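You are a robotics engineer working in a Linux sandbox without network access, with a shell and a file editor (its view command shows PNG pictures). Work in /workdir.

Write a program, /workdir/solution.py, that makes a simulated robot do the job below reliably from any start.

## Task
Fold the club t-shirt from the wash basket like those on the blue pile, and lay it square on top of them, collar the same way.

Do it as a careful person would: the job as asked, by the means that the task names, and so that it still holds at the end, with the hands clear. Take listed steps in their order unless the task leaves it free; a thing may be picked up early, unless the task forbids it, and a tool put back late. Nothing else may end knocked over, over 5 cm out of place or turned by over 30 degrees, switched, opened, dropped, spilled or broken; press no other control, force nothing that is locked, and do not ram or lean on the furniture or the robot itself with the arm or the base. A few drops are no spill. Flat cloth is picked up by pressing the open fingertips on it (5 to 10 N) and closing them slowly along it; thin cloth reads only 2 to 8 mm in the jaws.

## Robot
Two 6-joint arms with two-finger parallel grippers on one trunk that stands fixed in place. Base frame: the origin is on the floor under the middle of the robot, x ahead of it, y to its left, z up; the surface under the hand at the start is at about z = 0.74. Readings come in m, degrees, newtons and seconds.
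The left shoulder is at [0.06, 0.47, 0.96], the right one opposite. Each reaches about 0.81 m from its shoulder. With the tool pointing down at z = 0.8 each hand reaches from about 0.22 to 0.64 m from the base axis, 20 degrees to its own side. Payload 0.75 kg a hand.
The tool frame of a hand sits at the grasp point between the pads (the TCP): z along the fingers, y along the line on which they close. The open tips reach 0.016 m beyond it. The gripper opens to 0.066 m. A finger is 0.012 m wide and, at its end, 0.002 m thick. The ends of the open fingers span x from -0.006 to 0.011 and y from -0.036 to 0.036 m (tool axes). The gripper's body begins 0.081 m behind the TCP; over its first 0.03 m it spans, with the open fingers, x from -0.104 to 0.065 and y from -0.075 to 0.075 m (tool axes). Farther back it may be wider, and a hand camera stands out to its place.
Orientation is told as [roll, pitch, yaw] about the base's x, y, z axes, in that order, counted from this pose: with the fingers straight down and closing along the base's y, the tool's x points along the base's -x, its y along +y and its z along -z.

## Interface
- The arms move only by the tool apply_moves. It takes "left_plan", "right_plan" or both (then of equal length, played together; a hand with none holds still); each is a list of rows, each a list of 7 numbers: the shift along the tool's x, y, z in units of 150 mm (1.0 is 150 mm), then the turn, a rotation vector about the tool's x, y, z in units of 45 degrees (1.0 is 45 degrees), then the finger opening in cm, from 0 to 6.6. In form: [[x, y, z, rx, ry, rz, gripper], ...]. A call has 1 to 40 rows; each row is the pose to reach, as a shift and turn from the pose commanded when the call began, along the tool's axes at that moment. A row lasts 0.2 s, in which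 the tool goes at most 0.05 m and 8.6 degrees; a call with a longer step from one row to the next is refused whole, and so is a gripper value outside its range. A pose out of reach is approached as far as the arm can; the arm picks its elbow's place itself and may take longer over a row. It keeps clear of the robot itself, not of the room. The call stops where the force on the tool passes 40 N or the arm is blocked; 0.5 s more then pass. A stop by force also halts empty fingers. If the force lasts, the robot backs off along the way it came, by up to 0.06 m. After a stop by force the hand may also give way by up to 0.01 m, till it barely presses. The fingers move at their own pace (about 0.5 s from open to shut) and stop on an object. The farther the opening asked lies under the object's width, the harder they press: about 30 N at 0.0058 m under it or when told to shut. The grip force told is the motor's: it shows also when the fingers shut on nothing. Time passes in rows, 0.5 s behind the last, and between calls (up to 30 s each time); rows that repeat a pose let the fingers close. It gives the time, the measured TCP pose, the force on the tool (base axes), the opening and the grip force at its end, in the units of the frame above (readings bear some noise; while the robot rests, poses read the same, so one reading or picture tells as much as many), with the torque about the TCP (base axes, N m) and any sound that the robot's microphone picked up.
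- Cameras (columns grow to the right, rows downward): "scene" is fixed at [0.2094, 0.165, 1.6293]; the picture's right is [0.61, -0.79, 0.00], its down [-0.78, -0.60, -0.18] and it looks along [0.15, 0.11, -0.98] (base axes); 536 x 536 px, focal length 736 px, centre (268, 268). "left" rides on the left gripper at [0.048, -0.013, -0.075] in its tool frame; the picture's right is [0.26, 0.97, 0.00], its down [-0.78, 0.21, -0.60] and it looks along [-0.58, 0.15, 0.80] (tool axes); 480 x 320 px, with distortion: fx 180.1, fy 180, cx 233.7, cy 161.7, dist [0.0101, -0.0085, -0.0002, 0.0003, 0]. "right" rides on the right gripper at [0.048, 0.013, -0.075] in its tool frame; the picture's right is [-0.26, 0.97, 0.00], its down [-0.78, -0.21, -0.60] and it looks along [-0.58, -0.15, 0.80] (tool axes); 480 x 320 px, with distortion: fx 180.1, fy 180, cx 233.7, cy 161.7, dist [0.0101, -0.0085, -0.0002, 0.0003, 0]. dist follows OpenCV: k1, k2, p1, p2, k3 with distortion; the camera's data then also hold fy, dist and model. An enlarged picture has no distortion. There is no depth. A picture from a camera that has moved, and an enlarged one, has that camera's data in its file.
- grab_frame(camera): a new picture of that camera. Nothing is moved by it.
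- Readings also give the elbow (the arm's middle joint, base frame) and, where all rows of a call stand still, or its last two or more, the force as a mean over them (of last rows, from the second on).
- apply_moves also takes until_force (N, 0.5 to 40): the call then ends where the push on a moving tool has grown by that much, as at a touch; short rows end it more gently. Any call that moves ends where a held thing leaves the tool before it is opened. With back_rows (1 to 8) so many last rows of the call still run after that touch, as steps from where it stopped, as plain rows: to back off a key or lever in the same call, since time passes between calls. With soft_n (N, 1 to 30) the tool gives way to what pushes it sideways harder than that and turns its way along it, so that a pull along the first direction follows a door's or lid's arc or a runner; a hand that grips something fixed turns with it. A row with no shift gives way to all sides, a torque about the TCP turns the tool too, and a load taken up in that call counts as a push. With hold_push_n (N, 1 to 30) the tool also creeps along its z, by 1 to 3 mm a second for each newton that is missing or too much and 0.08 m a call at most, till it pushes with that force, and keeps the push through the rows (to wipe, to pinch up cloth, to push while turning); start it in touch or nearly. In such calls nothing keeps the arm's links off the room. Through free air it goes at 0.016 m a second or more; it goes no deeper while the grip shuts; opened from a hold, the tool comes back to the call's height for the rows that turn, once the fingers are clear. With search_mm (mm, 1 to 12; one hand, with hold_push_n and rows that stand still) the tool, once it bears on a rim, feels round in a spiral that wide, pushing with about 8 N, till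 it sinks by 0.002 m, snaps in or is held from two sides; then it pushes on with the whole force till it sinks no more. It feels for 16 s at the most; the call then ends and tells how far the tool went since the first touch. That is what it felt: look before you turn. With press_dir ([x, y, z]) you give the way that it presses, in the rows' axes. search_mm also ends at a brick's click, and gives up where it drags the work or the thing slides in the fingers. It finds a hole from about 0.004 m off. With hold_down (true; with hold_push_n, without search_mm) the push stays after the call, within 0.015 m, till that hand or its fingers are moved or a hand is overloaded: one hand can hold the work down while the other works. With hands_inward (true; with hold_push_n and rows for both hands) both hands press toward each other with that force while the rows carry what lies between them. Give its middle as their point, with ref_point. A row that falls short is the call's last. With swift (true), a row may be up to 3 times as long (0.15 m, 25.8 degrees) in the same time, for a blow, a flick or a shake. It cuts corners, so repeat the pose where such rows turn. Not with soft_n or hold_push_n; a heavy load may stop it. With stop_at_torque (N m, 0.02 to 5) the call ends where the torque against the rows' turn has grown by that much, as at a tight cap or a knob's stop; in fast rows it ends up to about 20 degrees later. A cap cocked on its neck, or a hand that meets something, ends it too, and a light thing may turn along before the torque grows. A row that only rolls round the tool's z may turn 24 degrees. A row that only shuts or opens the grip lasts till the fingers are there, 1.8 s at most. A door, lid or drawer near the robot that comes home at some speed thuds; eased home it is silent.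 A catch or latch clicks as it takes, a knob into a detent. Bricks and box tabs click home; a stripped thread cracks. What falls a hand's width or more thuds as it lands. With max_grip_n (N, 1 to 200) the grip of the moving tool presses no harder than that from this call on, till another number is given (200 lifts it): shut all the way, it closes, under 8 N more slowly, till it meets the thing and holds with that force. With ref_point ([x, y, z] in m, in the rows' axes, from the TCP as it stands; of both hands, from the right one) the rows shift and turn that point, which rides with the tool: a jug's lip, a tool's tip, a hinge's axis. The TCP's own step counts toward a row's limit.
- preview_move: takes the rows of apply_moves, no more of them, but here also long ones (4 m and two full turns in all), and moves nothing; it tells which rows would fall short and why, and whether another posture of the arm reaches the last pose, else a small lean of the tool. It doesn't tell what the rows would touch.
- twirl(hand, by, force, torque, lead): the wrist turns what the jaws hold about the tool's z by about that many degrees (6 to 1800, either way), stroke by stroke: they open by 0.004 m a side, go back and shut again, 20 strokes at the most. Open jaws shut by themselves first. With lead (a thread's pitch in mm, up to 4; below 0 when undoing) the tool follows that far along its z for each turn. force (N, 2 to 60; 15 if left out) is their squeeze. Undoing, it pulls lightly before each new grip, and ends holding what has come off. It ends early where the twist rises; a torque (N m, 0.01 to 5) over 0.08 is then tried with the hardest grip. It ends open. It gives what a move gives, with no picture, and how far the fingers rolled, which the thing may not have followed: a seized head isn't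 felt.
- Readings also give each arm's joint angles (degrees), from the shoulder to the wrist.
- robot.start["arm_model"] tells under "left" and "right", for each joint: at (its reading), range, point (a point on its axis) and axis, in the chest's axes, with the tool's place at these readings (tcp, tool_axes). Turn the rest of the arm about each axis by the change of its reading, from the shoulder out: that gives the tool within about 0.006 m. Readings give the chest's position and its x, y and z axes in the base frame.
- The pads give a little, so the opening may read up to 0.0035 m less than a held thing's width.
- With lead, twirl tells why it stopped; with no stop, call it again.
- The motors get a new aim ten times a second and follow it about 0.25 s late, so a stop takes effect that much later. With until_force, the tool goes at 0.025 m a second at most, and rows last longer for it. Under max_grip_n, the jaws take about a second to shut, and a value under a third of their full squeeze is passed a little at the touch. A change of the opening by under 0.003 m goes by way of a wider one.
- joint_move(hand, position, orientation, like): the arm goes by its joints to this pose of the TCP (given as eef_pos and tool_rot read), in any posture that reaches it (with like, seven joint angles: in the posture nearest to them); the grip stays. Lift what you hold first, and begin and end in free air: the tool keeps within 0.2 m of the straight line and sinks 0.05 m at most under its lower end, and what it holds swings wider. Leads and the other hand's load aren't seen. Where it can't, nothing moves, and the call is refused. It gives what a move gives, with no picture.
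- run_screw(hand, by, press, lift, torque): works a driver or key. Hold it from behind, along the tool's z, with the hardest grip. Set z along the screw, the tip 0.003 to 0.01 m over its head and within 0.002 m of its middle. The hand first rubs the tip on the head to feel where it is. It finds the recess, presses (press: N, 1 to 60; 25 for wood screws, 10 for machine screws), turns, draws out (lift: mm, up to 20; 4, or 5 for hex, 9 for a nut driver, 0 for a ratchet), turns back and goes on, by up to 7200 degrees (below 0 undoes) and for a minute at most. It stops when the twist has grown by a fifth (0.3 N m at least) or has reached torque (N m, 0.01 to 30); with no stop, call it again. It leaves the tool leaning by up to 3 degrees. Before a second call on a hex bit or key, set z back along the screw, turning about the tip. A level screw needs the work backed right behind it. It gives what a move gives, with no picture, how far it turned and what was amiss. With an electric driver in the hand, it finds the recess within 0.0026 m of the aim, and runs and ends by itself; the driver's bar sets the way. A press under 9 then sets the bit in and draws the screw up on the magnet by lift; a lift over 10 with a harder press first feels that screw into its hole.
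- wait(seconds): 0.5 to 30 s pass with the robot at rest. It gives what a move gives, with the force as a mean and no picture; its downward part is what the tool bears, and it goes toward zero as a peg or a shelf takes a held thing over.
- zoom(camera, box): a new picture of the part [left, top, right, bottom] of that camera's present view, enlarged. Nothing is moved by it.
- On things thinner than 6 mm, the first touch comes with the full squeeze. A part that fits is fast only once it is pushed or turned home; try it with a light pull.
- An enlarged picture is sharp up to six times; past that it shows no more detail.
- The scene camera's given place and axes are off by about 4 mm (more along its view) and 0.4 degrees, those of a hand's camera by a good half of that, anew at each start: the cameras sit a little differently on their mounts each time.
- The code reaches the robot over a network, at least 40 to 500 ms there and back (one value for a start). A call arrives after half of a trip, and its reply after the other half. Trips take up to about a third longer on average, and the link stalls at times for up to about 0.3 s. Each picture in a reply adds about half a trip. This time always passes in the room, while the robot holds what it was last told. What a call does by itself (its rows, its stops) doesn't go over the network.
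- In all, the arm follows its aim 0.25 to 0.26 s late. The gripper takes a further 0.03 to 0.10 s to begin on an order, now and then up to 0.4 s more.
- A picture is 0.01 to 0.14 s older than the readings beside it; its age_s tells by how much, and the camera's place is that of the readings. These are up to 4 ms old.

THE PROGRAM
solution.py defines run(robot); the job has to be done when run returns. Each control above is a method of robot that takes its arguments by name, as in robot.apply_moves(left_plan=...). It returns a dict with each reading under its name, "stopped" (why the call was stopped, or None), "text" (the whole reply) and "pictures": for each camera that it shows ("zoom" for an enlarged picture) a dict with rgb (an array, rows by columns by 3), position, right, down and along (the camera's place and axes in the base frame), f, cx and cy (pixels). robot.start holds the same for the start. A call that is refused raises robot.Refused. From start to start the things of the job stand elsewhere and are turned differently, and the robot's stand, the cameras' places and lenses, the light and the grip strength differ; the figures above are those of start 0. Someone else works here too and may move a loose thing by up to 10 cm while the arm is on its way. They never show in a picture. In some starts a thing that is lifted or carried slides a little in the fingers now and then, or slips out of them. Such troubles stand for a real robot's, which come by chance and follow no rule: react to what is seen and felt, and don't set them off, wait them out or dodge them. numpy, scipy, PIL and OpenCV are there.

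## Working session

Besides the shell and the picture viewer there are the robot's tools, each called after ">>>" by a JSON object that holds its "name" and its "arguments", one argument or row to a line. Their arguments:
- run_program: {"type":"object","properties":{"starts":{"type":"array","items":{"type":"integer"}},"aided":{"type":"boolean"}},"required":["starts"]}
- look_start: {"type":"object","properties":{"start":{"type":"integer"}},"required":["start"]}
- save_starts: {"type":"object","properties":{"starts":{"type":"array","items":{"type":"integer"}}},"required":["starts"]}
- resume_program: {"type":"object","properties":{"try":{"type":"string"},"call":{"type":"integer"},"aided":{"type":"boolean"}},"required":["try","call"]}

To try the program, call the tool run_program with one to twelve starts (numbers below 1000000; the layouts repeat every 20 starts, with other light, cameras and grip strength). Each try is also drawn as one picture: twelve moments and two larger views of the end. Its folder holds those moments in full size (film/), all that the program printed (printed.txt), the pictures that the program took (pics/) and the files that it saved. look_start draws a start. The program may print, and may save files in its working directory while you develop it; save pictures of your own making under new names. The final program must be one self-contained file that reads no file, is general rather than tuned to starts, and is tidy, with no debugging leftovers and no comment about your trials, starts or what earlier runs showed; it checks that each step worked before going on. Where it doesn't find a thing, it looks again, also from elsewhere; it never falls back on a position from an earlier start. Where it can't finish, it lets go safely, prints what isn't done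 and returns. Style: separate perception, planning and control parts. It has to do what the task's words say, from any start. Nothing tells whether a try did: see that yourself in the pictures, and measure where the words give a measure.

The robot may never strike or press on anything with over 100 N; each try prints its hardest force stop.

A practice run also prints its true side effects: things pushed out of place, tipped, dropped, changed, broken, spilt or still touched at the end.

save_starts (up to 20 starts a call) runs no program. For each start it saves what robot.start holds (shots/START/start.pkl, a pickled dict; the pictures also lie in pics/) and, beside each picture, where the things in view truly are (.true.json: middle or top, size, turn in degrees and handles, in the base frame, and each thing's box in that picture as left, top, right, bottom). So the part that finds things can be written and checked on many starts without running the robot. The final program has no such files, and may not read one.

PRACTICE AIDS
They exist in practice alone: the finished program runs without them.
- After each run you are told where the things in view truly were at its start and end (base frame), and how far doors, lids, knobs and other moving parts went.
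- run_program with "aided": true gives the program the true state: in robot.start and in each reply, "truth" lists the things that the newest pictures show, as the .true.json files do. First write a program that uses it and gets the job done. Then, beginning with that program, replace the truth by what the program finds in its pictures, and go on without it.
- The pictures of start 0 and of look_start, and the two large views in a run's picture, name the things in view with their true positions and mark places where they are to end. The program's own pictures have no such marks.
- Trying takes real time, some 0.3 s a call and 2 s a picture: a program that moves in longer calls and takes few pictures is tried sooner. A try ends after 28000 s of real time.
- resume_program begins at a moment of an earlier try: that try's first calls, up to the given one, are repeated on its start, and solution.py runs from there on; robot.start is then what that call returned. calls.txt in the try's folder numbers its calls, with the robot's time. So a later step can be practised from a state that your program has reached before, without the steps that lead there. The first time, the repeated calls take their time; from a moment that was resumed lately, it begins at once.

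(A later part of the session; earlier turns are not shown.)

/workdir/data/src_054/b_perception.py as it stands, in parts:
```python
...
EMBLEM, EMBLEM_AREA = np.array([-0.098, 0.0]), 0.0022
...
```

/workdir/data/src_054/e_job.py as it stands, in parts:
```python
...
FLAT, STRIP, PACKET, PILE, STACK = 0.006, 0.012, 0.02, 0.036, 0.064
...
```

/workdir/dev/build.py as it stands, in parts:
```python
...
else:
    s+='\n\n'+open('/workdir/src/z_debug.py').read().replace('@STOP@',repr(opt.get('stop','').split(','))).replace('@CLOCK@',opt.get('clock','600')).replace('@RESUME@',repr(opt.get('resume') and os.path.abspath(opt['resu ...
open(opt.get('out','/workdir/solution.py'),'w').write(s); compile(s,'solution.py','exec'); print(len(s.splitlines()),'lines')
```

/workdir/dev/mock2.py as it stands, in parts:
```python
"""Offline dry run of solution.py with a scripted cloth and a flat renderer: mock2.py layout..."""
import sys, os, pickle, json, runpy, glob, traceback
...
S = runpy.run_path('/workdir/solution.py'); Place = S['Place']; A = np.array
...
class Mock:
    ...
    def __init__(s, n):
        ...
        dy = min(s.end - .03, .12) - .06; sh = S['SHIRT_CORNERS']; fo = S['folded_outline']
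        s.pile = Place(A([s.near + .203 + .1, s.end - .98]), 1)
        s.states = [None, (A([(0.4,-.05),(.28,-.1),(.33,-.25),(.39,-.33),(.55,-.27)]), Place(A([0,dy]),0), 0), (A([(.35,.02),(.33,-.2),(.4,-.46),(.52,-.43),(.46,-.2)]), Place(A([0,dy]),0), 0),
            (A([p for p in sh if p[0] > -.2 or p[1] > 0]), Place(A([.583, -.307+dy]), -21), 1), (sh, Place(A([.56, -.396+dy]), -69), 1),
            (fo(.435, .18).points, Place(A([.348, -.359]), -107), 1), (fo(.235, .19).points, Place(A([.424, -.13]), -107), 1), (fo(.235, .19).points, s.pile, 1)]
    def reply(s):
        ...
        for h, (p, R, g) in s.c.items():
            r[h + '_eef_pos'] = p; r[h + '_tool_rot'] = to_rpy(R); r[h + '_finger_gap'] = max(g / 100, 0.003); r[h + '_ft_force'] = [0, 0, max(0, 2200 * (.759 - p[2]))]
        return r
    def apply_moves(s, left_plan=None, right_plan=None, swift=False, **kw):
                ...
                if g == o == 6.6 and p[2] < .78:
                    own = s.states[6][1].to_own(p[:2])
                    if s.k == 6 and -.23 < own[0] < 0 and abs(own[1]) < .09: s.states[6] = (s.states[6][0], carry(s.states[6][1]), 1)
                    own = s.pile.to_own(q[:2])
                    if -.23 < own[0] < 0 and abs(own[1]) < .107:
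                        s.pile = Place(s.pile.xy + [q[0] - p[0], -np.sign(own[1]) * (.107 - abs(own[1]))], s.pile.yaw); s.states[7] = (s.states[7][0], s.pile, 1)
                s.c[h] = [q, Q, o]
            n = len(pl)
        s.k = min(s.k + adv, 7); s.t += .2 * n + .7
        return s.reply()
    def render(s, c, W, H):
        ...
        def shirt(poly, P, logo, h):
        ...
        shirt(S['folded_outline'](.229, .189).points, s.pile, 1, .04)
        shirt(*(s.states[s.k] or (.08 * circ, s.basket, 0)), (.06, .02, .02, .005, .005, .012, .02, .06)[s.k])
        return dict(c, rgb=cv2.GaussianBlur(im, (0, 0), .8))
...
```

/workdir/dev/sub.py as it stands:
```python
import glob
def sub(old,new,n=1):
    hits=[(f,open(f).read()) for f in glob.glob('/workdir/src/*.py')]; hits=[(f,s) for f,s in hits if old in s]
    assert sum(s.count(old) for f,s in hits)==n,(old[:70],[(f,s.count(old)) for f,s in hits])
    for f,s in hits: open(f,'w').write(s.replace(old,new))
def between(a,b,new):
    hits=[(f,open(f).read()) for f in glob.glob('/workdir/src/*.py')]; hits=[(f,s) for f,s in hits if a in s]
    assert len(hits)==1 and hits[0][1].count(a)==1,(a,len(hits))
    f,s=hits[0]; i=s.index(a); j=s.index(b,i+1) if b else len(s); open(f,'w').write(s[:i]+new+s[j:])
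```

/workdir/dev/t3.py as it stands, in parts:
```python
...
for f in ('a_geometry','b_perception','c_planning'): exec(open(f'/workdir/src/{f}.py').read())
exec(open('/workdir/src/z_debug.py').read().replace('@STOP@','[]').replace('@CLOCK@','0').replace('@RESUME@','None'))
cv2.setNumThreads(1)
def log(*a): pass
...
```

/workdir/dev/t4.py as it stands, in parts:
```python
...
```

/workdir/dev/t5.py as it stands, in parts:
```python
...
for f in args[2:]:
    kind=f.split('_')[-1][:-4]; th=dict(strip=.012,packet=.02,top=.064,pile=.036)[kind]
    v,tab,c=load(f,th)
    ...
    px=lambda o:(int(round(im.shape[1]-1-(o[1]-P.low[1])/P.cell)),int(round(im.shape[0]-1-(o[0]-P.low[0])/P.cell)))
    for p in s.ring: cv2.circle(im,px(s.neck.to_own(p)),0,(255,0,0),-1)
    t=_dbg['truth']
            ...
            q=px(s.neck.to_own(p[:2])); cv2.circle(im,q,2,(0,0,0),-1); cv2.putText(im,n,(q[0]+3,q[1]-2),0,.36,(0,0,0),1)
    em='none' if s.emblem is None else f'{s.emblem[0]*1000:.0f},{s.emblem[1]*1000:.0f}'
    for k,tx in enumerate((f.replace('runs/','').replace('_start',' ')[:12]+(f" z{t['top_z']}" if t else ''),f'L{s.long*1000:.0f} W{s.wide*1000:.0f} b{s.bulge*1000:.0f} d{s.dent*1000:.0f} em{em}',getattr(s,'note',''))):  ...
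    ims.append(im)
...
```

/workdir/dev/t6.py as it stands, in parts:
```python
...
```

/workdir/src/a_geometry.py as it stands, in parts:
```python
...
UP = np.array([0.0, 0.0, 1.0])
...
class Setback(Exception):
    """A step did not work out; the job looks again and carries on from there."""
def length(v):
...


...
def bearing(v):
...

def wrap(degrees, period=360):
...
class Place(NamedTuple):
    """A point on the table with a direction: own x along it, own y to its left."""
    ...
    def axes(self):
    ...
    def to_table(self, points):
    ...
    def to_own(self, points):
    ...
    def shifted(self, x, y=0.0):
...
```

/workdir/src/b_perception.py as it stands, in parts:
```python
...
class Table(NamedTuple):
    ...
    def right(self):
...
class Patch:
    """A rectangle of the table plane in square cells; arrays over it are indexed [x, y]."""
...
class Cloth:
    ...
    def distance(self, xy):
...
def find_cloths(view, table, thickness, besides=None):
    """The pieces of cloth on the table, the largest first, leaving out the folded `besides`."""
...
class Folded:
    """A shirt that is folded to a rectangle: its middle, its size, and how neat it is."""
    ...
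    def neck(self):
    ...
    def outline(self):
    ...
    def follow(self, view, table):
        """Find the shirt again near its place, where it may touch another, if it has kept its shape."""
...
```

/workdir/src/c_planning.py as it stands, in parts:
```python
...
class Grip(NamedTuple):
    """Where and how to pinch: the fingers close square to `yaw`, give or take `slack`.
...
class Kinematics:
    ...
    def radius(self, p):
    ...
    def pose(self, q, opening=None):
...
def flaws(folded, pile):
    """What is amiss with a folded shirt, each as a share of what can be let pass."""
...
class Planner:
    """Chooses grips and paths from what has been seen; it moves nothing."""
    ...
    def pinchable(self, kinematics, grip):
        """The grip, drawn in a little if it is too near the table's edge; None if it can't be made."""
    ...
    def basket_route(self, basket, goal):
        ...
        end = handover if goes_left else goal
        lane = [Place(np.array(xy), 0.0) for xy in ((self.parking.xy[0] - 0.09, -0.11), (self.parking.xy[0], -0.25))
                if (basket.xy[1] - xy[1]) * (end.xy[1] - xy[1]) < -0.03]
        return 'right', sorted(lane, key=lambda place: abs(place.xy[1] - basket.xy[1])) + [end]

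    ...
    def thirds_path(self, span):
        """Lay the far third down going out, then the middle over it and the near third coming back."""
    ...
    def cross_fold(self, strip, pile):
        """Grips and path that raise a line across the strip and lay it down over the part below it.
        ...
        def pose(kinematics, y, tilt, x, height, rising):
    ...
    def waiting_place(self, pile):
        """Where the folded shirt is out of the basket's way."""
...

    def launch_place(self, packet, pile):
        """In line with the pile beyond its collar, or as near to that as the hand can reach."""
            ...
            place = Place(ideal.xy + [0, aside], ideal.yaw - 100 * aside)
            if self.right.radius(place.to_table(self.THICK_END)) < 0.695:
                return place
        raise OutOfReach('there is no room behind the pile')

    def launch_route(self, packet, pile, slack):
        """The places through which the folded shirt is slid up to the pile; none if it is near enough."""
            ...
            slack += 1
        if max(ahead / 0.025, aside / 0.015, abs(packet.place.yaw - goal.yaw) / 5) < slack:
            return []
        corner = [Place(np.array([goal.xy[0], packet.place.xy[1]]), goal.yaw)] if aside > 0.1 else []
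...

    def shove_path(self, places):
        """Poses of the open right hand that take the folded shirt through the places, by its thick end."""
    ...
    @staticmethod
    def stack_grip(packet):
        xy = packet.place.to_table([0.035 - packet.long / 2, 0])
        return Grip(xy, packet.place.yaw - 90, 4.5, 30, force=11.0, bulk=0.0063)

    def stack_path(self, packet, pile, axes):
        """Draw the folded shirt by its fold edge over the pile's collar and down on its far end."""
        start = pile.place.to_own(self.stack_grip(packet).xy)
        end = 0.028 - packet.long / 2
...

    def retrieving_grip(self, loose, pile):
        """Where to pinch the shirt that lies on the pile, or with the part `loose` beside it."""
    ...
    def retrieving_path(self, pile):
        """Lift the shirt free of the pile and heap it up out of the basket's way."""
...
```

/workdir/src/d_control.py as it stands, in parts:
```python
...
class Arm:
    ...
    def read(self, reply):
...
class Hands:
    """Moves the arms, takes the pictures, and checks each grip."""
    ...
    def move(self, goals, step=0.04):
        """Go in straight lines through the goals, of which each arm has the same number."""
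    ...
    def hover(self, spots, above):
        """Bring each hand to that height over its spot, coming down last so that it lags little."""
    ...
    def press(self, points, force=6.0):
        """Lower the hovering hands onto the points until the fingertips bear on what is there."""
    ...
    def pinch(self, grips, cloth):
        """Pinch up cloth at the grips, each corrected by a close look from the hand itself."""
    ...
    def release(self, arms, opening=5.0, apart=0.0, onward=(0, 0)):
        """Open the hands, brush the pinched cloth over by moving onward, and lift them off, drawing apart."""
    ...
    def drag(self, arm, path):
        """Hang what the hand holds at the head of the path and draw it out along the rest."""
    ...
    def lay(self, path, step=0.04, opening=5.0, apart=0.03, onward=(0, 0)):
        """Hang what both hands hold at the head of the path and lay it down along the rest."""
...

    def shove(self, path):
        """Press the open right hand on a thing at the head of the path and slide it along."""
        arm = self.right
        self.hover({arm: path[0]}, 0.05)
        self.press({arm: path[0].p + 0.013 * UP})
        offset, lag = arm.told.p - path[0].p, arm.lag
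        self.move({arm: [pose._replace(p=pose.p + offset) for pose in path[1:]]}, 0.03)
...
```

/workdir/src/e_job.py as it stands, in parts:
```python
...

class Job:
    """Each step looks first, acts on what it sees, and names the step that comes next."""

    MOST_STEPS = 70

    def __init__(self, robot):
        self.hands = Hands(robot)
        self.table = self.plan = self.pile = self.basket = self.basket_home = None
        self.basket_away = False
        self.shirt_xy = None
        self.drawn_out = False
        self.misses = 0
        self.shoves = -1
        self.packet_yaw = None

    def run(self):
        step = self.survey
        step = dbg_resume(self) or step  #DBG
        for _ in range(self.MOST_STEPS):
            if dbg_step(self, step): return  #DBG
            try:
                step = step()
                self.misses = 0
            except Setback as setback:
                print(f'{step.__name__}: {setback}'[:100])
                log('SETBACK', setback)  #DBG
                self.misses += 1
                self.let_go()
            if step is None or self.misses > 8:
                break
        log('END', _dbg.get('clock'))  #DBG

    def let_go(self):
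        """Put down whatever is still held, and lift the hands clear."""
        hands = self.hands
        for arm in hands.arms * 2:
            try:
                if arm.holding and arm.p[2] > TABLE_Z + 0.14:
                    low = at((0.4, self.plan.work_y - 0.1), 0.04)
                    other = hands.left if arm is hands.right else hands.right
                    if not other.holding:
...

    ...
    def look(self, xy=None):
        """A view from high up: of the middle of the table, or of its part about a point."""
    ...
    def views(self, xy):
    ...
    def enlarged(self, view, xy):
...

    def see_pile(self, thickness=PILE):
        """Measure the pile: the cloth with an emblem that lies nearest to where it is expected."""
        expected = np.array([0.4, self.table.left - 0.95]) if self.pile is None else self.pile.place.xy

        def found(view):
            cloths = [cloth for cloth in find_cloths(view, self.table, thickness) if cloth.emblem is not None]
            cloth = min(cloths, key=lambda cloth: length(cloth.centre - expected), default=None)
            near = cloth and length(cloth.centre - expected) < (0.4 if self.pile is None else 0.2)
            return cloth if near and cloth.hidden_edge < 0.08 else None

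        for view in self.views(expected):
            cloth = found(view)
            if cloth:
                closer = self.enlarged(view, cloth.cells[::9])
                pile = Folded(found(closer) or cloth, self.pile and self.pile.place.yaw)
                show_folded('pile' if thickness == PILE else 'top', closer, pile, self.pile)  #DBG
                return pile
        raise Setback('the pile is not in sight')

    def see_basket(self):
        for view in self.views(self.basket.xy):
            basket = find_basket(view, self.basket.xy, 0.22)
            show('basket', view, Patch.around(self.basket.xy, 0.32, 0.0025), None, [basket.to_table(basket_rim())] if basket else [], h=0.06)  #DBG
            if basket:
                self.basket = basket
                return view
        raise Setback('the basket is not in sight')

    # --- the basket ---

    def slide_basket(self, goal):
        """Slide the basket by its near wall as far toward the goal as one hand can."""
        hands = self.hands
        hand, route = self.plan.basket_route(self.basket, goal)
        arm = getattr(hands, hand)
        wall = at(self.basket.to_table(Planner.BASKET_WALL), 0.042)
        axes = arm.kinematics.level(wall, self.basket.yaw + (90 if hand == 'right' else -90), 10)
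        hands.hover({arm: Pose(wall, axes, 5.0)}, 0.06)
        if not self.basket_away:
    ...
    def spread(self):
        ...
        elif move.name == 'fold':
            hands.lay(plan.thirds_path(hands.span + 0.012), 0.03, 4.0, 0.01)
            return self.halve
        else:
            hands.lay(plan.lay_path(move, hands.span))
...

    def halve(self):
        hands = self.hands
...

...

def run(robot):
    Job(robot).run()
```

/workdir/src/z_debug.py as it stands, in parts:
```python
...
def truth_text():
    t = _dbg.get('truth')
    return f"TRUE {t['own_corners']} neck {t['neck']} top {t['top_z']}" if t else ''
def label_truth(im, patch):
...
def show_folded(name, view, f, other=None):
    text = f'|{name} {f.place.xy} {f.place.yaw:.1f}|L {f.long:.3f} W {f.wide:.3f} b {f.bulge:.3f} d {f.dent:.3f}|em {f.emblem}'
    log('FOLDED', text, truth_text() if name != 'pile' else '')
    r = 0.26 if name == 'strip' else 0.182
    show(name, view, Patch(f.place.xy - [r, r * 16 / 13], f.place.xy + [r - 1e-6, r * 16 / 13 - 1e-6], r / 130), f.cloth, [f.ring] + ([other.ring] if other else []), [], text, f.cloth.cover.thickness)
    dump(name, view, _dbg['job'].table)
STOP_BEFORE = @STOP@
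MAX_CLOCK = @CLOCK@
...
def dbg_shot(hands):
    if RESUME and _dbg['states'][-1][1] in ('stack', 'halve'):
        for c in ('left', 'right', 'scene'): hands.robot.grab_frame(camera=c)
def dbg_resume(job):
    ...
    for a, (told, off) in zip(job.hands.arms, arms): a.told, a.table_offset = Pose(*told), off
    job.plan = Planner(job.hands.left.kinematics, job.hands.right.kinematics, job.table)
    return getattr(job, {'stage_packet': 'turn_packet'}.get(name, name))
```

```bash
cd /workdir/dev && cat > /tmp/e2.py <<'E'
from sub import *
sub('''        lane = [Place(np.array(xy), 0.0) for xy in ((self.parking.xy[0] - 0.09, -0.11), (self.parking.xy[0], -0.25))
                if (basket.xy[1] - xy[1]) * (end.xy[1] - xy[1]) < -0.03]
''','''        lane = [Place(np.array([self.parking.xy[0] - nearer, y]), 0.0) for nearer, y in ((0.09, -0.1), (0.0, -0.265))
                if (basket.xy[1] - y) * (end.xy[1] - y) < -nearer / 3]
''')
between('class Job:','    def let_go(self):','''class Job:
    """Each step looks first, acts on what it sees, and names the step that comes next."""

    MOST_STEPS, MOST_MISSES, MOST_FOLDS = 110, 8, 7

    def __init__(self, robot):
        self.hands = Hands(robot)
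        self.table = self.plan = self.pile = self.packet = self.basket = self.basket_home = None
        self.basket_away = False
        self.shirt_xy = self.shirt_yaw = None
        self.drawn_out = False
        self.misses = self.folds = self.cross_folds = self.shoves = 0
        self.undone = 'the shirt is not folded on the pile'

    def run(self):
        if self.work(dbg_resume(self) or self.survey) or True: return log('END', _dbg.get('clock'), self.undone)  #DBG
        self.work(self.survey)
        if self.basket_away:
            self.packet = None
            self.work(self.return_basket)
        if self.undone:
            print(f'Not done: {self.undone}.')
        if self.basket_away:
            print('Not done: the basket is not back in its place.')

    def work(self, step):
        """Take step after step. One that meets a setback is taken again, with empty hands."""
        self.misses = 0
        for _ in range(self.MOST_STEPS):
            if dbg_step(self, step): return  #DBG
            try:
                step, self.misses = step(), 0
            except Setback as setback:
                print(f'{step.__name__}: {setback}'[:100])
                log('SETBACK', setback)  #DBG
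                self.misses += 1
                self.let_go()
            if step is None or self.misses > self.MOST_MISSES:
                return

''')
between('    def see_pile(self','    def see_basket','''    def see_pile(self, thickness=PILE):
        """Measure the pile: the cloth that lies nearest to where it is expected."""
        expected = np.array([0.4, self.table.left - 0.95]) if self.pile is None else self.pile.place.xy

        def found(view):
            cloths = find_cloths(view, self.table, thickness)
            cloth = min(cloths, key=lambda cloth: cloth.distance(expected), default=None)
            return cloth if cloth and cloth.distance(expected) < 0.3 and cloth.hidden_edge < 0.08 else None

        for view in self.views(expected):
            cloth = found(view)
            if cloth:
                closer = self.enlarged(view, cloth.cells[::9])
                pile = Folded(found(closer) or cloth, self.pile and self.pile.place.yaw)
                show_folded('pile' if thickness == PILE else 'top', closer, pile, self.pile)  #DBG
                if pile.emblem or self.pile:
                    return pile
        raise Setback('the pile is not in sight')

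    def see_packet_and_pile(self):
        """Find both again in one view, so that their places agree; tells whether the packet was there."""
        things = self.packet, self.pile
        for view in self.views(self.pile.place.xy):
            if all(thing.follow(view, self.table) for thing in things):
                closer = self.enlarged(view, np.vstack([t.neck.to_table(t.outline.points) for t in things]))
                for thing in things:
                    thing.follow(closer, self.table)
                show_pair(closer, *things)  #DBG
                return True
        return False

    def faults(self, folded):
        """The flaws that are worth folding anew for; the more folds were made, the fewer are."""
        log('NOTE', ', '.join(f'{k} {v:.1f}' for k, v in flaws(folded, self.pile).items() if v > 0.75) or 'fine')  #DBG
        if LOOSE: return [name for name, share in flaws(folded, self.pile).items() if share > LOOSE]  #DBG
        return [name for name, share in flaws(folded, self.pile).items() if share > 0.88 + 0.12 * self.folds]

''')
sub('''            hands.lay(plan.thirds_path(hands.span + 0.012), 0.03, 4.0, 0.01)
            return self.halve''','''            hands.lay(plan.thirds_path(hands.span + 0.012), 0.03, 4.0, 0.01)
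            self.folds, self.cross_folds, self.shirt_yaw = self.folds + 1, 0, Planner.STRIP_BEARING
            return self.fold_across''')
between('    def halve(self):','def run(robot):','''    def fold_across(self):
        """Shorten the strip by a fold; once it is as short as the pile, slide it out of the basket's way."""
        hands = self.hands
        folded = Folded(self.see_shirt(STRIP if self.cross_folds < 2 else PACKET), self.shirt_yaw)
        show_folded('strip' if folded.long > 0.29 else 'packet', folded.cloth.view, folded)  #DBG
        self.shirt_yaw = folded.place.yaw
        if self.faults(folded) or self.cross_folds > 3:
            return self.spread
        if folded.long < Planner.SHORTEST_STRIP:
            self.packet, self.shoves = folded, 0
            self.shove(self.plan.waiting_route(folded, self.pile))
            return self.return_basket
        grips, path = self.plan.cross_fold(folded, self.pile)
        shifts = hands.pinch(dict(zip(hands.arms, grips)), folded.cloth)
        path = [[pose._replace(p=pose.p + shift) for pose, shift in zip(pair, shifts)] for pair in path]
        hands.lay(path, 0.03, 4.0, 0.01, -0.035 * folded.place.axes[0])
        self.cross_folds += 1
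        return self.fold_across

    def shove(self, places):
        arm, path = self.hands.right, self.plan.shove_path(places)
        self.hands.bear_on(path[0])
        try:
            self.hands.shove(path)
        finally:
            turned = wrap(bearing(arm.axes[:2, 1]) - bearing(path[0].axes[:2, 1]))
            self.packet.place = Place(arm.p[:2], places[0].yaw + turned).shifted(*-Planner.THICK_END)
            self.shirt_xy, self.shirt_yaw = self.packet.place

    def return_basket(self):
        self.see_basket()
        if length(self.basket.xy - self.basket_home.xy) < 0.025 and abs(self.basket.yaw - self.basket_home.yaw) < 12:
            self.basket_away = False
            return self.packet and self.stack
        self.slide_basket(self.basket_home)
        return self.return_basket

    def stack(self):
        """Slide the folded shirt up to the pile's collar; once it is in line, draw it onto the pile."""
        hands, arm, packet = self.hands, self.hands.right, self.packet
        if not self.see_packet_and_pile():
            return self.inspect
        route = self.plan.launch_route(packet, self.pile, 0.5 * (1 + self.shoves + self.misses))
        if route:
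            self.shove(route)
            self.shoves += 1
            return self.stack
        shift, = hands.pinch({arm: self.plan.stack_grip(packet)}, packet.cloth)
        path = self.plan.stack_path(packet, self.pile, arm.told.axes)
        hands.move({arm: [pose._replace(p=pose.p + shift) for pose in path]})
        hands.release([arm], 5.5)
        return self.inspect

    def inspect(self):
        """Check that the shirt lies neatly on the pile."""
        faults = ['not in sight'] if self.misses else self.faults(self.see_pile(STACK))
        if faults and self.folds < self.MOST_FOLDS:
            return self.start_over
        self.undone = faults and 'the shirt does not lie neatly on the pile (' + ', '.join(faults) + ')'
        return None

    def start_over(self):
        """Take the shirt away from the pile, to spread and fold it anew."""
        hands, arm = self.hands, self.hands.right
        view = self.look(self.pile.place.xy)
        loose = find_cloths(view, self.table, PILE, self.pile)
        grip = self.plan.retrieving_grip(loose[0] if loose else None, self.pile)
        for cloth in find_cloths(view, self.table, PILE)[:1]:
            hands.pinch({arm: grip}, cloth)
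            hands.drag(arm, self.plan.retrieving_path(self.pile))
        self.packet, self.drawn_out = None, None
        self.see_basket()
        return self.park_basket


''')
sub('''    def shove(self, path):
        """Press the open right hand on a thing at the head of the path and slide it along."""
        arm = self.right
        self.hover({arm: path[0]}, 0.05)
        self.press({arm: path[0].p + 0.013 * UP})
''','''    def bear_on(self, spot):
        """Press the open right hand on the folded shirt."""
        self.hover({self.right: spot}, 0.05)
        self.press({self.right: spot.p + 0.013 * UP})

    def shove(self, path):
        """Slide what the right hand bears on, at the head of the path, along the rest."""
        arm = self.right
''')
# debug
sub('''    text = f'|{name} {f.place.xy} {f.place.yaw:.1f}|L {f.long:.3f} W {f.wide:.3f} b {f.bulge:.3f} d {f.dent:.3f}|em {f.emblem}'
''','''    em = f.emblem and f'{((f.emblem.xy - EMBLEM) * 1000).round().astype(int)} {f.emblem.yaw:.0f}'
    text = f'|{name} {f.place.xy} {f.place.yaw:.1f}|L {f.long:.3f} W {f.wide:.3f} b {f.bulge:.3f} d {f.dent:.3f}|em {em} wr {f.wrinkled * 1e4:.1f}'
''')
sub('''[f.ring] + ([other.ring] if other else [])''','''[g.neck.to_table(g.outline.points) for g in (f, other) if g]''')
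sub('''STOP_BEFORE = @STOP@''','''def show_pair(view, packet, pile):
    own = pile.place.to_own(packet.place.xy)
    log('NOTE', f'rel {(own * 1000).round().astype(int)} {packet.place.yaw - pile.place.yaw:.1f}'); log(truth_text())
    c = (packet.place.xy + pile.place.xy) / 2
    show('pair', view, Patch(c - [.26, .32], c + [.26 - 1e-6, .32 - 1e-6], .002), None, [g.neck.to_table(g.outline.points) for g in (packet, pile)], [], f'|{own} {packet.place.yaw - pile.place.yaw:.1f}', .02)
    dump('pair', view, _dbg['job'].table)
LOOSE = @LOOSE@
STOP_BEFORE = @STOP@''')
sub('''neck {t['neck']} top {t['top_z']}"''','''neck {t['neck']} top {t['top_z']} box {[c[:2] for c in t.get('corners', [])]}"''')
sub('''in ('stack', 'halve')''','''in ('stack', 'xx')''')
sub('''{'stage_packet': 'turn_packet'}''','''{'halve': 'fold_across', 'turn_packet': 'fold_across'}''')
sub('''    job.plan = Planner(job.hands.left.kinematics, job.hands.right.kinematics, job.table)
    return getattr''','''    job.plan = Planner(job.hands.left.kinematics, job.hands.right.kinematics, job.table)
    if not isinstance(job.pile.emblem, Place):
        job.pile.__dict__.pop('neck'); job.pile.emblem = Place(EMBLEM, 0.0); job.pile.thickness = PILE
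        job.shirt_yaw, job.folds, job.cross_folds = job.packet_yaw or -100, 1, 2 * (name == 'turn_packet')
    return getattr''')
E
PYTHONPATH=. python3 /tmp/e2.py
sed -i "s/.replace('@CLOCK@',opt.get('clock','600'))/.replace('@CLOCK@',opt.get('clock','600')).replace('@LOOSE@',opt.get('loose','0'))/" build.py
sed -i "s/.replace('@CLOCK@','0')/.replace('@CLOCK@','0').replace('@LOOSE@','0')/" t3.py t4.py t6.py t7.py
python3 - <<'E'
s=open('t5.py').read()
s=s.replace("top=.064","top=STACK").replace("for p in s.ring: cv2.circle(im,px(s.neck.to_own(p))","for p in s.outline.points: cv2.circle(im,px(p)")
s=s.replace("f'{s.emblem[0]*1000:.0f},{s.emblem[1]*1000:.0f}'","f'{(s.emblem.xy-EMBLEM)[0]*1000:.0f},{s.emblem.xy[1]*1000:.0f}'").replace("getattr(s,'note','')","f'wr {s.wrinkled*1e4:.1f} ask {s.emblem.yaw if s.emblem else 0:.1f} yaw {s.place.yaw:.1f}'").replace("-107","-103")
open('t5.py','w').write(s)
s=open('mock2.py').read()
s=s.replace("s.pile = Place(A([s.near + .203 + .1, s.end - .98]), 1)","s.pile = Place(A([s.near + .203 + .1, s.end - .98]), 1); s.bad = int(os.environ.get('BAD', 0))")
s=s.replace("(fo(.435, .18).points, Place(A([.348, -.359]), -107), 1), (fo(.235, .19).points, Place(A([.424, -.13]), -107), 1), (fo(.235, .19).points, s.pile, 1)]","(fo(.435, .18).points, Place(A([.348, -.41]), -100), 1), (fo(.35, .18).points, Place(A([.37, -.3]), -99), 1), (fo(.235, .185).points, Place(A([.424, -.13]), -95), 1), (fo(.232, .185).points, s.pile.shifted(0, .04 * s.bad), 1)]")
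s=s.replace("s.states[6]","s.states[7]").replace("s.k == 6","s.k == 7")
i=s.index("                    own = s.pile.to_own"); j=s.index("                s.c[h] = [q, Q, o]"); s=s[:i]+s[j:]
s=s.replace("s.k = min(s.k + adv, 7);","s.k += adv\n        if s.k == 9: s.k = 1; s.states[1] = (.1 * A([S['heading'](a) for a in range(0, 360, 60)]), Place(A([.36, max(s.end - .73, -.5)]), 0), 0); s.states[7] = (s.states[7][0], Place(A([.424, -.13]), -95), 1); s.states[8] = (s.states[8][0], s.pile, 1)\n       ")
s=s.replace("(.06, .02, .02, .005, .005, .012, .02, .06)","(.06, .02, .02, .005, .005, .012, .012, .02, .06)")
s=s.replace("2200 * (.759 - p[2])","2200 * (.759 + .012 * (s.k == 7) + .054 * (s.k == 8) - p[2])")
open('mock2.py','w').write(s)
E
cd .. && python3 dev/build.py && time python3 -W ignore dev/mock2.py 12 0 3 1 && BAD=1 python3 -W ignore dev/mock2.py 2 10; grep -hE "NOTE|follow|STEP" /tmp/mock2/log.txt | cut -c1-150
```

```text
1783 lines
12 line 80, in <module>
    try: runpy.run_path('/workdir/solution.py')['run'](m); print(n, 'state', m.k, 'time', round(m.t), 'basket', (m.basket.xy - m.home.xy).round(3))
         ~~~~~~~~~~~~~~~~~~~~~~~~~~~~~~~~~~~~~~~~~~~~~^^^
  File "/workdir/solution.py", line 1679, in run
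    Job(robot).run()
    ~~~~~~~~~~~~~~^^
  File "/workdir/solution.py", line 1375, in run
    if self.work(dbg_resume(self) or self.survey) or True: return log('END', _dbg.get('clock'), self.undone)  #DBG
       ~~~~~~~~~^^^^^^^^^^^^^^^^^^^^^^^^^^^^^^^^^
  File "/workdir/solution.py", line 1391, in work
    step, self.misses = step(), 0
                        ~~~~^^
  File "/workdir/solution.py", line 1613, in fold_across
    self.shove(self.plan.waiting_route(folded, self.pile))
               ^^^^^^^^^^^^^^^^^^^^^^^
AttributeError: 'Planner' object has no attribute 'waiting_route'. Did you mean: 'waiting_place'?

0 line 80, in <module>
    try: runpy.run_path('/workdir/solution.py')['run'](m); print(n, 'state', m.k, 'time', round(m.t), 'basket', (m.basket.xy - m.home.xy).round(3))
         ~~~~~~~~~~~~~~~~~~~~~~~~~~~~~~~~~~~~~~~~~~~~~^^^
  File "/workdir/solution.py", line 1679, in run
    Job(robot).run()
    ~~~~~~~~~~~~~~^^
  File "/workdir/solution.py", line 1375, in run
    if self.work(dbg_resume(self) or self.survey) or True: return log('END', _dbg.get('clock'), self.undone)  #DBG
       ~~~~~~~~~^^^^^^^^^^^^^^^^^^^^^^^^^^^^^^^^^
  File "/workdir/solution.py", line 1391, in work
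    step, self.misses = step(), 0
                        ~~~~^^
  File "/workdir/solution.py", line 1613, in fold_across
    self.shove(self.plan.waiting_route(folded, self.pile))
               ^^^^^^^^^^^^^^^^^^^^^^^
AttributeError: 'Planner' object has no attribute 'waiting_route'. Did you mean: 'waiting_place'?

3 line 80, in <module>
    try: runpy.run_path('/workdir/solution.py')['run'](m); print(n, 'state', m.k, 'time', round(m.t), 'basket', (m.basket.xy - m.home.xy).round(3))
         ~~~~~~~~~~~~~~~~~~~~~~~~~~~~~~~~~~~~~~~~~~~~~^^^
  File "/workdir/solution.py", line 1679, in run
    Job(robot).run()
    ~~~~~~~~~~~~~~^^
  File "/workdir/solution.py", line 1375, in run
    if self.work(dbg_resume(self) or self.survey) or True: return log('END', _dbg.get('clock'), self.undone)  #DBG
       ~~~~~~~~~^^^^^^^^^^^^^^^^^^^^^^^^^^^^^^^^^
  File "/workdir/solution.py", line 1391, in work
    step, self.misses = step(), 0
                        ~~~~^^
  File "/workdir/solution.py", line 1613, in fold_across
    self.shove(self.plan.waiting_route(folded, self.pile))
               ^^^^^^^^^^^^^^^^^^^^^^^
AttributeError: 'Planner' object has no attribute 'waiting_route'. Did you mean: 'waiting_place'?

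1 line 80, in <module>
    try: runpy.run_path('/workdir/solution.py')['run'](m); print(n, 'state', m.k, 'time', round(m.t), 'basket', (m.basket.xy - m.home.xy).round(3))
         ~~~~~~~~~~~~~~~~~~~~~~~~~~~~~~~~~~~~~~~~~~~~~^^^
  File "/workdir/solution.py", line 1679, in run
    Job(robot).run()
    ~~~~~~~~~~~~~~^^
  File "/workdir/solution.py", line 1375, in run
    if self.work(dbg_resume(self) or self.survey) or True: return log('END', _dbg.get('clock'), self.undone)  #DBG
       ~~~~~~~~~^^^^^^^^^^^^^^^^^^^^^^^^^^^^^^^^^
  File "/workdir/solution.py", line 1391, in work
    step, self.misses = step(), 0
                        ~~~~^^
  File "/workdir/solution.py", line 1613, in fold_across
    self.shove(self.plan.waiting_route(folded, self.pile))
               ^^^^^^^^^^^^^^^^^^^^^^^
AttributeError: 'Planner' object has no attribute 'waiting_route'. Did you mean: 'waiting_place'?

2 line 80, in <module>
    try: runpy.run_path('/workdir/solution.py')['run'](m); print(n, 'state', m.k, 'time', round(m.t), 'basket', (m.basket.xy - m.home.xy).round(3))
         ~~~~~~~~~~~~~~~~~~~~~~~~~~~~~~~~~~~~~~~~~~~~~^^^
  File "/workdir/solution.py", line 1679, in run
    Job(robot).run()
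    ~~~~~~~~~~~~~~^^
  File "/workdir/solution.py", line 1375, in run
    if self.work(dbg_resume(self) or self.survey) or True: return log('END', _dbg.get('clock'), self.undone)  #DBG
       ~~~~~~~~~^^^^^^^^^^^^^^^^^^^^^^^^^^^^^^^^^
  File "/workdir/solution.py", line 1391, in work
    step, self.misses = step(), 0
                        ~~~~^^
  File "/workdir/solution.py", line 1613, in fold_across
    self.shove(self.plan.waiting_route(folded, self.pile))
               ^^^^^^^^^^^^^^^^^^^^^^^
AttributeError: 'Planner' object has no attribute 'waiting_route'. Did you mean: 'waiting_place'?

10 line 80, in <module>
    try: runpy.run_path('/workdir/solution.py')['run'](m); print(n, 'state', m.k, 'time', round(m.t), 'basket', (m.basket.xy - m.home.xy).round(3))
         ~~~~~~~~~~~~~~~~~~~~~~~~~~~~~~~~~~~~~~~~~~~~~^^^
  File "/workdir/solution.py", line 1679, in run
    Job(robot).run()
    ~~~~~~~~~~~~~~^^
  File "/workdir/solution.py", line 1375, in run
    if self.work(dbg_resume(self) or self.survey) or True: return log('END', _dbg.get('clock'), self.undone)  #DBG
       ~~~~~~~~~^^^^^^^^^^^^^^^^^^^^^^^^^^^^^^^^^
  File "/workdir/solution.py", line 1391, in work
    step, self.misses = step(), 0
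                        ~~~~^^
  File "/workdir/solution.py", line 1613, in fold_across
    self.shove(self.plan.waiting_route(folded, self.pile))
               ^^^^^^^^^^^^^^^^^^^^^^^
AttributeError: 'Planner' object has no attribute 'waiting_route'. Did you mean: 'waiting_place'?

STEP survey at 0
STEP park_basket at 3.8000000000000003
STEP park_basket at 17.3
STEP spread at 21.200000000000003
STEP spread at 36.300000000000004
STEP spread at 56.90000000000001
STEP spread at 76.50000000000001
STEP spread at 97.9
STEP fold_across at 120.7
NOTE fine
STEP fold_across at 137.5
NOTE fine
STEP fold_across at 154.29999999999998
NOTE fine
real	0m26.994s
user	0m25.892s
sys	0m1.165s
```

```bash
cd /workdir && python3 -W ignore dev/t5.py /tmp/a.png 6 runs/05[34]*/d*_top.pkl runs/048*/d*_top.pkl runs/055*/d014_pile.pkl runs/054_start182/d*_pile.pkl 2>&1 | tail -3
```

```text
(no output)
```

View /tmp/a.png

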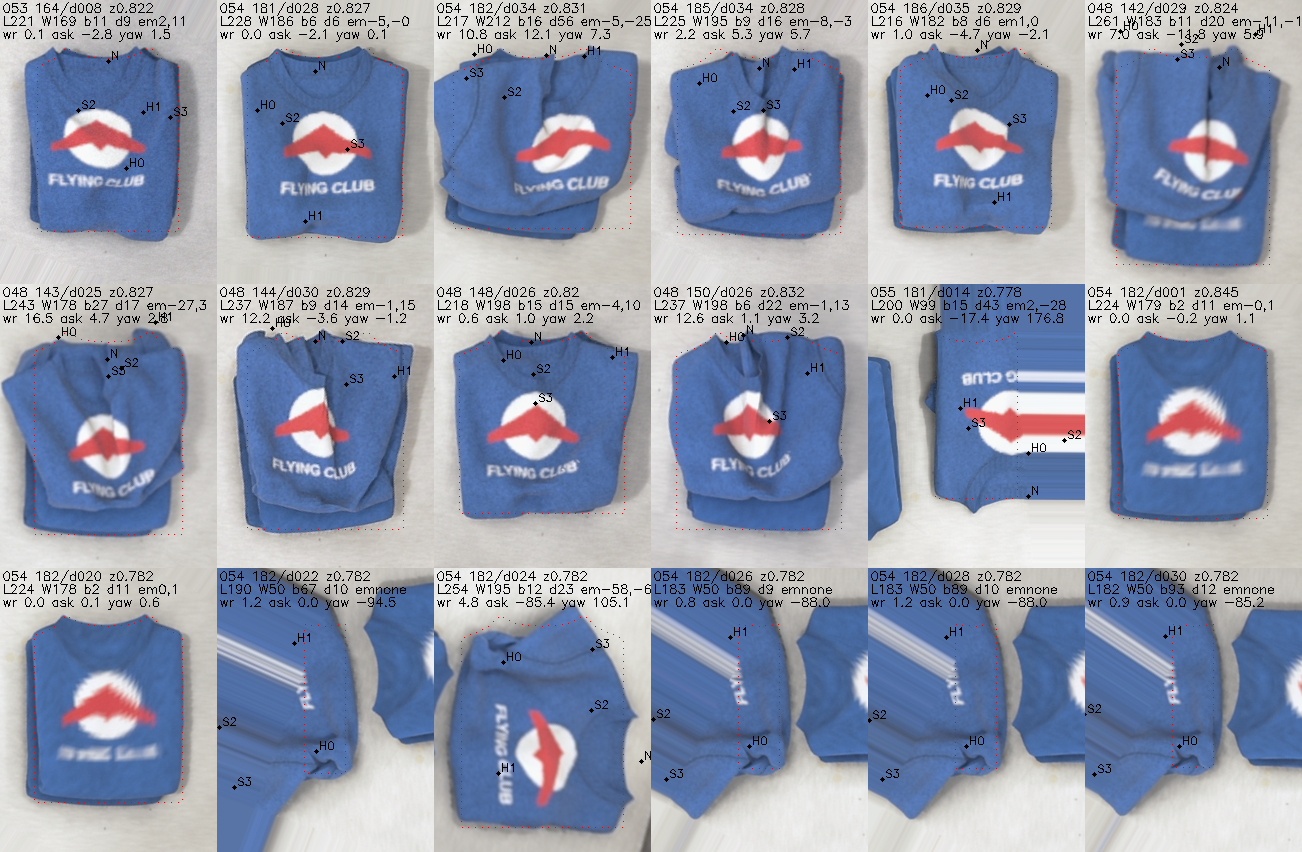

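```bash
cd /workdir/dev && cat > /tmp/e3.py <<'E'
from sub import *
sub('''    def launch_place(self''','''    def waiting_route(self, packet, pile):
        start, goal = packet.place, self.waiting_place(pile)
        return [start, Place(np.array([0.43, (start.xy[1] + goal.xy[1]) / 2]), (start.yaw + goal.yaw) / 2), goal]

    def launch_place(self''')
E
PYTHONPATH=. python3 /tmp/e3.py; cd .. && python3 dev/build.py && time python3 -W ignore dev/mock2.py 12 0 3 1 2>&1 | tail -20 && BAD=1 python3 -W ignore dev/mock2.py 2 10 2>&1 | tail -20; grep -hE "NOTE|follow|STEP" /tmp/mock2/log.txt | cut -c1-150 | tail -42
```

```text
1787 lines
stack: [ 0.6  -0.89  0.76] is out of reach
stack: [ 0.6  -0.89  0.76] is out of reach
stack: [ 0.6  -0.89  0.76] is out of reach
stack: [ 0.6  -0.89  0.76] is out of reach
stack: [ 0.6  -0.89  0.76] is out of reach
stack: [ 0.6  -0.89  0.76] is out of reach
stack: [ 0.6  -0.89  0.76] is out of reach
stack: [ 0.6  -0.89  0.76] is out of reach
stack: [ 0.6  -0.89  0.76] is out of reach
12 state 7 time 208 basket [0.004 0.003]
0 state 1 time 244 basket [0.001 0.001]
3 state 1 time 223 basket [ 0.005 -0.001]
1 state 1 time 246 basket [0.001 0.   ]
2 state 1 time 223 basket [0.008 0.001]
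10 state 1 time 243 basket [-0.002  0.001]
STEP survey at 0
STEP park_basket at 3.8000000000000003
STEP park_basket at 17.3
STEP spread at 21.200000000000003
STEP spread at 36.300000000000004
STEP spread at 56.90000000000001
STEP spread at 76.50000000000001
STEP spread at 97.9
STEP fold_across at 120.7
NOTE fine
STEP fold_across at 137.5
NOTE fine
STEP fold_across at 154.29999999999998
NOTE fine
STEP return_basket at 168.59999999999997
STEP return_basket at 184.59999999999997
STEP stack at 187.49999999999997
follow Place(xy=array([ 0.367, -0.502]), yaw=0.5580994952729839) [0.002 0.001] -0.2 0.73
follow Place(xy=array([ 0.431, -0.898]), yaw=0.46158261738773376) [ 0.001 -0.   ] 0.1 0.96
follow Place(xy=array([ 0.366, -0.503]), yaw=0.5799141197167614) [0.001 0.   ] 0.1 0.74
follow Place(xy=array([ 0.431, -0.898]), yaw=0.4144241135475397) [ 0.001 -0.001] -0.3 0.98
NOTE rel [-62 396] 0.2
STEP stack at 203.69999999999996
follow Place(xy=array([ 0.685, -0.886]), yaw=-1.3193692768190317) [ 0.001 -0.003] -1.0 0.95
follow Place(xy=array([ 0.431, -0.899]), yaw=0.6105251850327988) [ 0.002 -0.003] -1.0 0.96
follow Place(xy=array([ 0.686, -0.886]), yaw=-1.0474410607251343) [0.001 0.   ] 0.2 0.98
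follow Place(xy=array([ 0.431, -0.899]), yaw=0.5968804129508669) [ 0.001 -0.   ] -0.1 0.98
NOTE rel [255  10] -1.6
STEP inspect at 220.89999999999998
NOTE fine
real	0m35.880s
user	0m35.663s
sys	0m1.583s
```

```bash
cd /workdir/dev && cat > /tmp/e3.py <<'E'
from sub import *
sub('''            if self.right.radius(place.to_table(self.THICK_END)) < 0.695:
                return place''','''            if self.right.radius(place.to_table(self.THICK_END)) < 0.695 \\
                    and self.pinchable(self.right, self.stack_grip(place.shifted(0.006, -0.006), packet.long)):
                return place''')
sub('''        if max(ahead / 0.025, aside / 0.015, abs(packet.place.yaw - goal.yaw) / 5) < slack:
            return []''','''        if max(ahead / 0.025, aside / 0.015, abs(packet.place.yaw - goal.yaw) / 5) < slack \\
                and self.pinchable(self.right, self.stack_grip(packet.place, packet.long)):
            return []''')
sub('''    def stack_grip(packet):
        xy = packet.place.to_table([0.035 - packet.long / 2, 0])
        return Grip(xy, packet.place.yaw - 90, 4.5, 30, force=11.0, bulk=0.0063)''','''    def stack_grip(place, long):
        return Grip(place.to_table([0.035 - long / 2, 0]), place.yaw - 90, 4.5, 30, force=11.0, bulk=0.0063)''')
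sub('''self.stack_grip(packet).xy''','''self.stack_grip(packet.place, packet.long).xy''')
sub('''self.plan.stack_grip(packet)}''','''self.plan.stack_grip(packet.place, packet.long)}''')
E
PYTHONPATH=. python3 /tmp/e3.py; sed -i 's/max(g \/ 100, 0.003)/max(g \/ 100, 0.007)/' mock2.py; cd .. && python3 dev/build.py && time python3 -W ignore dev/mock2.py 12 0 3 6 2>&1 | tail -20; grep -h "NOTE rel" /tmp/mock{12,3,6}/log.txt;  BAD=2 python3 -W ignore dev/mock2.py 2 10 2>&1 | tail -20; grep -hE "NOTE|STEP" /tmp/mock2/log.txt | cut -c1-150 | tail -28
```

```text
1788 lines
12 state 8 time 224 basket [0.004 0.003]
0 state 8 time 243 basket [0.001 0.001]
3 state 8 time 222 basket [ 0.005 -0.001]
6 state 8 time 223 basket [0.007 0.005]
NOTE rel [-61 395] -0.3
NOTE rel [254  16] -2.1
NOTE rel [-16 344] -0.1
NOTE rel [256  -2] 0.1
NOTE rel [-62 345] -0.3
NOTE rel [253  -4] -0.1
2 state 8 time 441 basket [0.016 0.002]
10 state 8 time 481 basket [-0.004 -0.   ]
STEP return_basket at 184.59999999999997
STEP stack at 187.49999999999997
NOTE rel [-62 396] 0.2
STEP stack at 203.69999999999996
NOTE rel [255  26] -3.2
STEP inspect at 219.79999999999995
NOTE wrong width 3.9, collar off the middle 2.2
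STEP start_over at 222.29999999999995
STEP park_basket at 241.19999999999996
STEP park_basket at 253.49999999999994
STEP spread at 257.3999999999999
STEP spread at 276.09999999999985
STEP spread at 295.6999999999999
STEP spread at 317.0999999999999
STEP fold_across at 339.8999999999999
NOTE fine
STEP fold_across at 356.6999999999999
NOTE fine
STEP fold_across at 373.4999999999999
NOTE fine
STEP return_basket at 387.79999999999995
STEP return_basket at 403.7999999999999
STEP stack at 406.6999999999999
NOTE rel [-61 396] -0.2
STEP stack at 422.8999999999999
NOTE rel [255  16] -2.3
STEP inspect at 438.7999999999999
NOTE fine
real	0m30.556s
user	0m30.561s
sys	0m1.170s
```

```bash
cd /workdir && python3 dev/build.py loose=1.5 clock=480 && cp -r src data/src_056
```

```text
1788 lines
```

>>> {"name": "run_program", "arguments": {
  "starts": [202,203,204,207,208,210],
  "aided": true
}}

```text
start 202: the program ran to its end; ended at 398 s after 220 calls; force stops 0; side effects: none; picture: runs/056_start202/film.png
truly, at the start (base frame, m): blue club t-shirt middle [0.466, -0.097, 0.776], its own corners (two of the hem, then the upper outer ends) [[0.449, -0.137, 0.746], [0.445, -0.078, 0.745], [0.414, -0.022, 0.745], [0.515, -0.134, 0.745]], the middle of its top edge [0.463, -0.033, 0.769], 20% lying open; wash basket middle [0.456, -0.099, 0.77], turned -75.0 degrees
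truly, at the end (base frame, m): blue club t-shirt middle [0.669, -0.872, 0.754], its own corners (two of the hem, then the upper outer ends) [[0.7, -0.825, 0.743], [0.713, -0.893, 0.744], [0.702, -0.813, 0.747], [0.75, -0.883, 0.741]], the middle of its top edge [0.789, -0.841, 0.742], 28% lying open
spread: a pinch came up empty

start 203: the program ran to its end; ended at 359 s after 189 calls; force stops 0; side effects: none; picture: runs/056_start203/film.png
truly, at the start (base frame, m): blue club t-shirt middle [0.437, -0.105, 0.776], its own corners (two of the hem, then the upper outer ends) [[0.398, -0.122, 0.746], [0.435, -0.076, 0.745], [0.45, -0.014, 0.745], [0.449, -0.165, 0.745]], the middle of its top edge [0.478, -0.055, 0.769], 20% lying open; wash basket middle [0.429, -0.099, 0.77], turned -118.0 degrees
truly, at the end (base frame, m): blue club t-shirt middle [0.59, -0.803, 0.756], its own corners (two of the hem, then the upper outer ends) [[0.527, -0.767, 0.744], [0.533, -0.796, 0.744], [0.644, -0.774, 0.746], [0.63, -0.828, 0.741]], the middle of its top edge [0.729, -0.827, 0.742], 30% lying open
looking: the table's edges are not in sight
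looking: the table's edges are not in sight
looking: the table's edges are not in sight
looking: the table's edges are not in sight

start 204: the program ran to its end; ended at 393 s after 248 calls; force stops 0; side effects: none; picture: runs/056_start204/film.png
truly, at the start (base frame, m): blue club t-shirt middle [0.426, -0.02, 0.776], its own corners (two of the hem, then the upper outer ends) [[0.389, -0.041, 0.746], [0.421, 0.009, 0.745], [0.43, 0.072, 0.745], [0.443, -0.079, 0.745]], the middle of its top edge [0.462, 0.033, 0.769], 19% lying open; wash basket middle [0.417, -0.015, 0.77], turned -112.0 degrees
truly, at the end (base frame, m): blue club t-shirt middle [0.607, -0.787, 0.757], its own corners (two of the hem, then the upper outer ends) [[0.626, -0.809, 0.76], [0.611, -0.859, 0.746], [0.669, -0.725, 0.747], [0.651, -0.849, 0.741]], the middle of its top edge [0.73, -0.756, 0.742], 25% lying open
looking: the table's edges are not in sight
looking: the table's edges are not in sight
looking: the table's edges are not in sight
spread: the shirt is not in sight
looking: the table's edges are not in sight
spread: the shirt is not where it was seen
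looking: the table's edges are not in sight
spread: the shirt is not in sight
looking: the table's edges are not in sight
spread: the shirt is not in sight
looking: the table's edges are not in sight
spread: the shirt is not in sight
looking: the table's edges are not in sight
spread: the shirt is not in sight
looking: the table's edges are not in sight
spread: the shirt is not in sight
spread: the shirt is not where it was seen
looking: the table's edges are not in sight

start 207: the program ran to its end; ended at 108 s after 105 calls; force stops 0; side effects: none; picture: runs/056_start207/film.png
truly, at the start (base frame, m): blue club t-shirt middle [0.439, -0.086, 0.776], its own corners (two of the hem, then the upper outer ends) [[0.404, -0.111, 0.746], [0.431, -0.059, 0.745], [0.433, 0.005, 0.745], [0.462, -0.143, 0.745]], the middle of its top edge [0.469, -0.03, 0.769], 20% lying open; wash basket middle [0.43, -0.083, 0.77], turned -106.0 degrees
truly, at the end (base frame, m): blue club t-shirt middle [0.696, -0.656, 0.775], its own corners (two of the hem, then the upper outer ends) [[0.667, -0.689, 0.746], [0.682, -0.631, 0.745], [0.673, -0.566, 0.746], [0.73, -0.707, 0.745]], the middle of its top edge [0.716, -0.594, 0.765], 20% lying open
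looking: the table's edges are not in sight
looking: the table's edges are not in sight
looking: the table's edges are not in sight
spread: the shirt is not in sight
looking: the table's edges are not in sight
looking: the table's edges are not in sight
spread: the shirt is not in sight
looking: the table's edges are not in sight
looking: the table's edges are not in sight
spread: the shirt is not in sight
looking: the table's edges are not in sight
looking: the table's edges are not in sight
spread: the shirt is not in sight
looking: the table's edges are not in sight
looking: the table's edges are not in sight
spread: the shirt is not in sight
looking: the table's edges are not in sight
looking: the table's edges are not in sight
spread: the shirt is not in sight
looking: the table's edges are not in sight
looking: the table's edges are not in sight
spread: the shirt is not in sight
looking: the table's edges are not in sight
looking: the table's edges are not in sight
spread: the shirt is not in sight
looking: the table's edges are not in sight
looking: the table's edges are not in sight
spread: the shirt is not in sight

start 208: the program ran to its end; ended at 290 s after 160 calls; force stops 0; side effects: none; picture: runs/056_start208/film.png
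truly, at the start (base frame, m): blue club t-shirt middle [0.451, 0.123, 0.776], its own corners (two of the hem, then the upper outer ends) [[0.437, 0.082, 0.746], [0.428, 0.141, 0.745], [0.393, 0.194, 0.745], [0.503, 0.09, 0.745]], the middle of its top edge [0.443, 0.186, 0.769], 20% lying open; wash basket middle [0.441, 0.121, 0.77], turned -71.0 degrees
truly, at the end (base frame, m): blue club t-shirt middle [0.601, -0.635, 0.755], its own corners (two of the hem, then the upper outer ends) [[0.645, -0.625, 0.741], [0.616, -0.709, 0.75], [0.655, -0.585, 0.752], [0.643, -0.693, 0.742]], the middle of its top edge [0.73, -0.614, 0.742], 27% lying open

start 210: the program ran to its end; ended at 500 s after 325 calls; force stops 0; side effects: club shirt is still touched; picture: runs/056_start210/film.png
truly, at the start (base frame, m): blue club t-shirt middle [0.462, 0.105, 0.776], its own corners (two of the hem, then the upper outer ends) [[0.43, 0.076, 0.746], [0.451, 0.132, 0.745], [0.448, 0.195, 0.745], [0.491, 0.05, 0.745]], the middle of its top edge [0.487, 0.164, 0.769], 20% lying open; wash basket middle [0.453, 0.108, 0.77], turned -100.0 degrees
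truly, at the end (base frame, m): blue club t-shirt middle [0.395, -0.124, 0.763], its own corners (two of the hem, then the upper outer ends) [[0.325, 0.072, 0.773], [0.337, -0.056, 0.752], [0.486, -0.232, 0.741], [0.368, -0.228, 0.77]], the middle of its top edge [0.418, -0.271, 0.744], 37% lying open
spread: a pinch came up empty
spread: a pinch came up empty
spread: a pinch came up empty
spread: a pinch came up empty
looking: the table's edges are not in sight
looking: the table's edges are not in sight
looking: the table's edges are not in sight
spread: the shirt is out of reach
looking: the table's edges are not in sight
```

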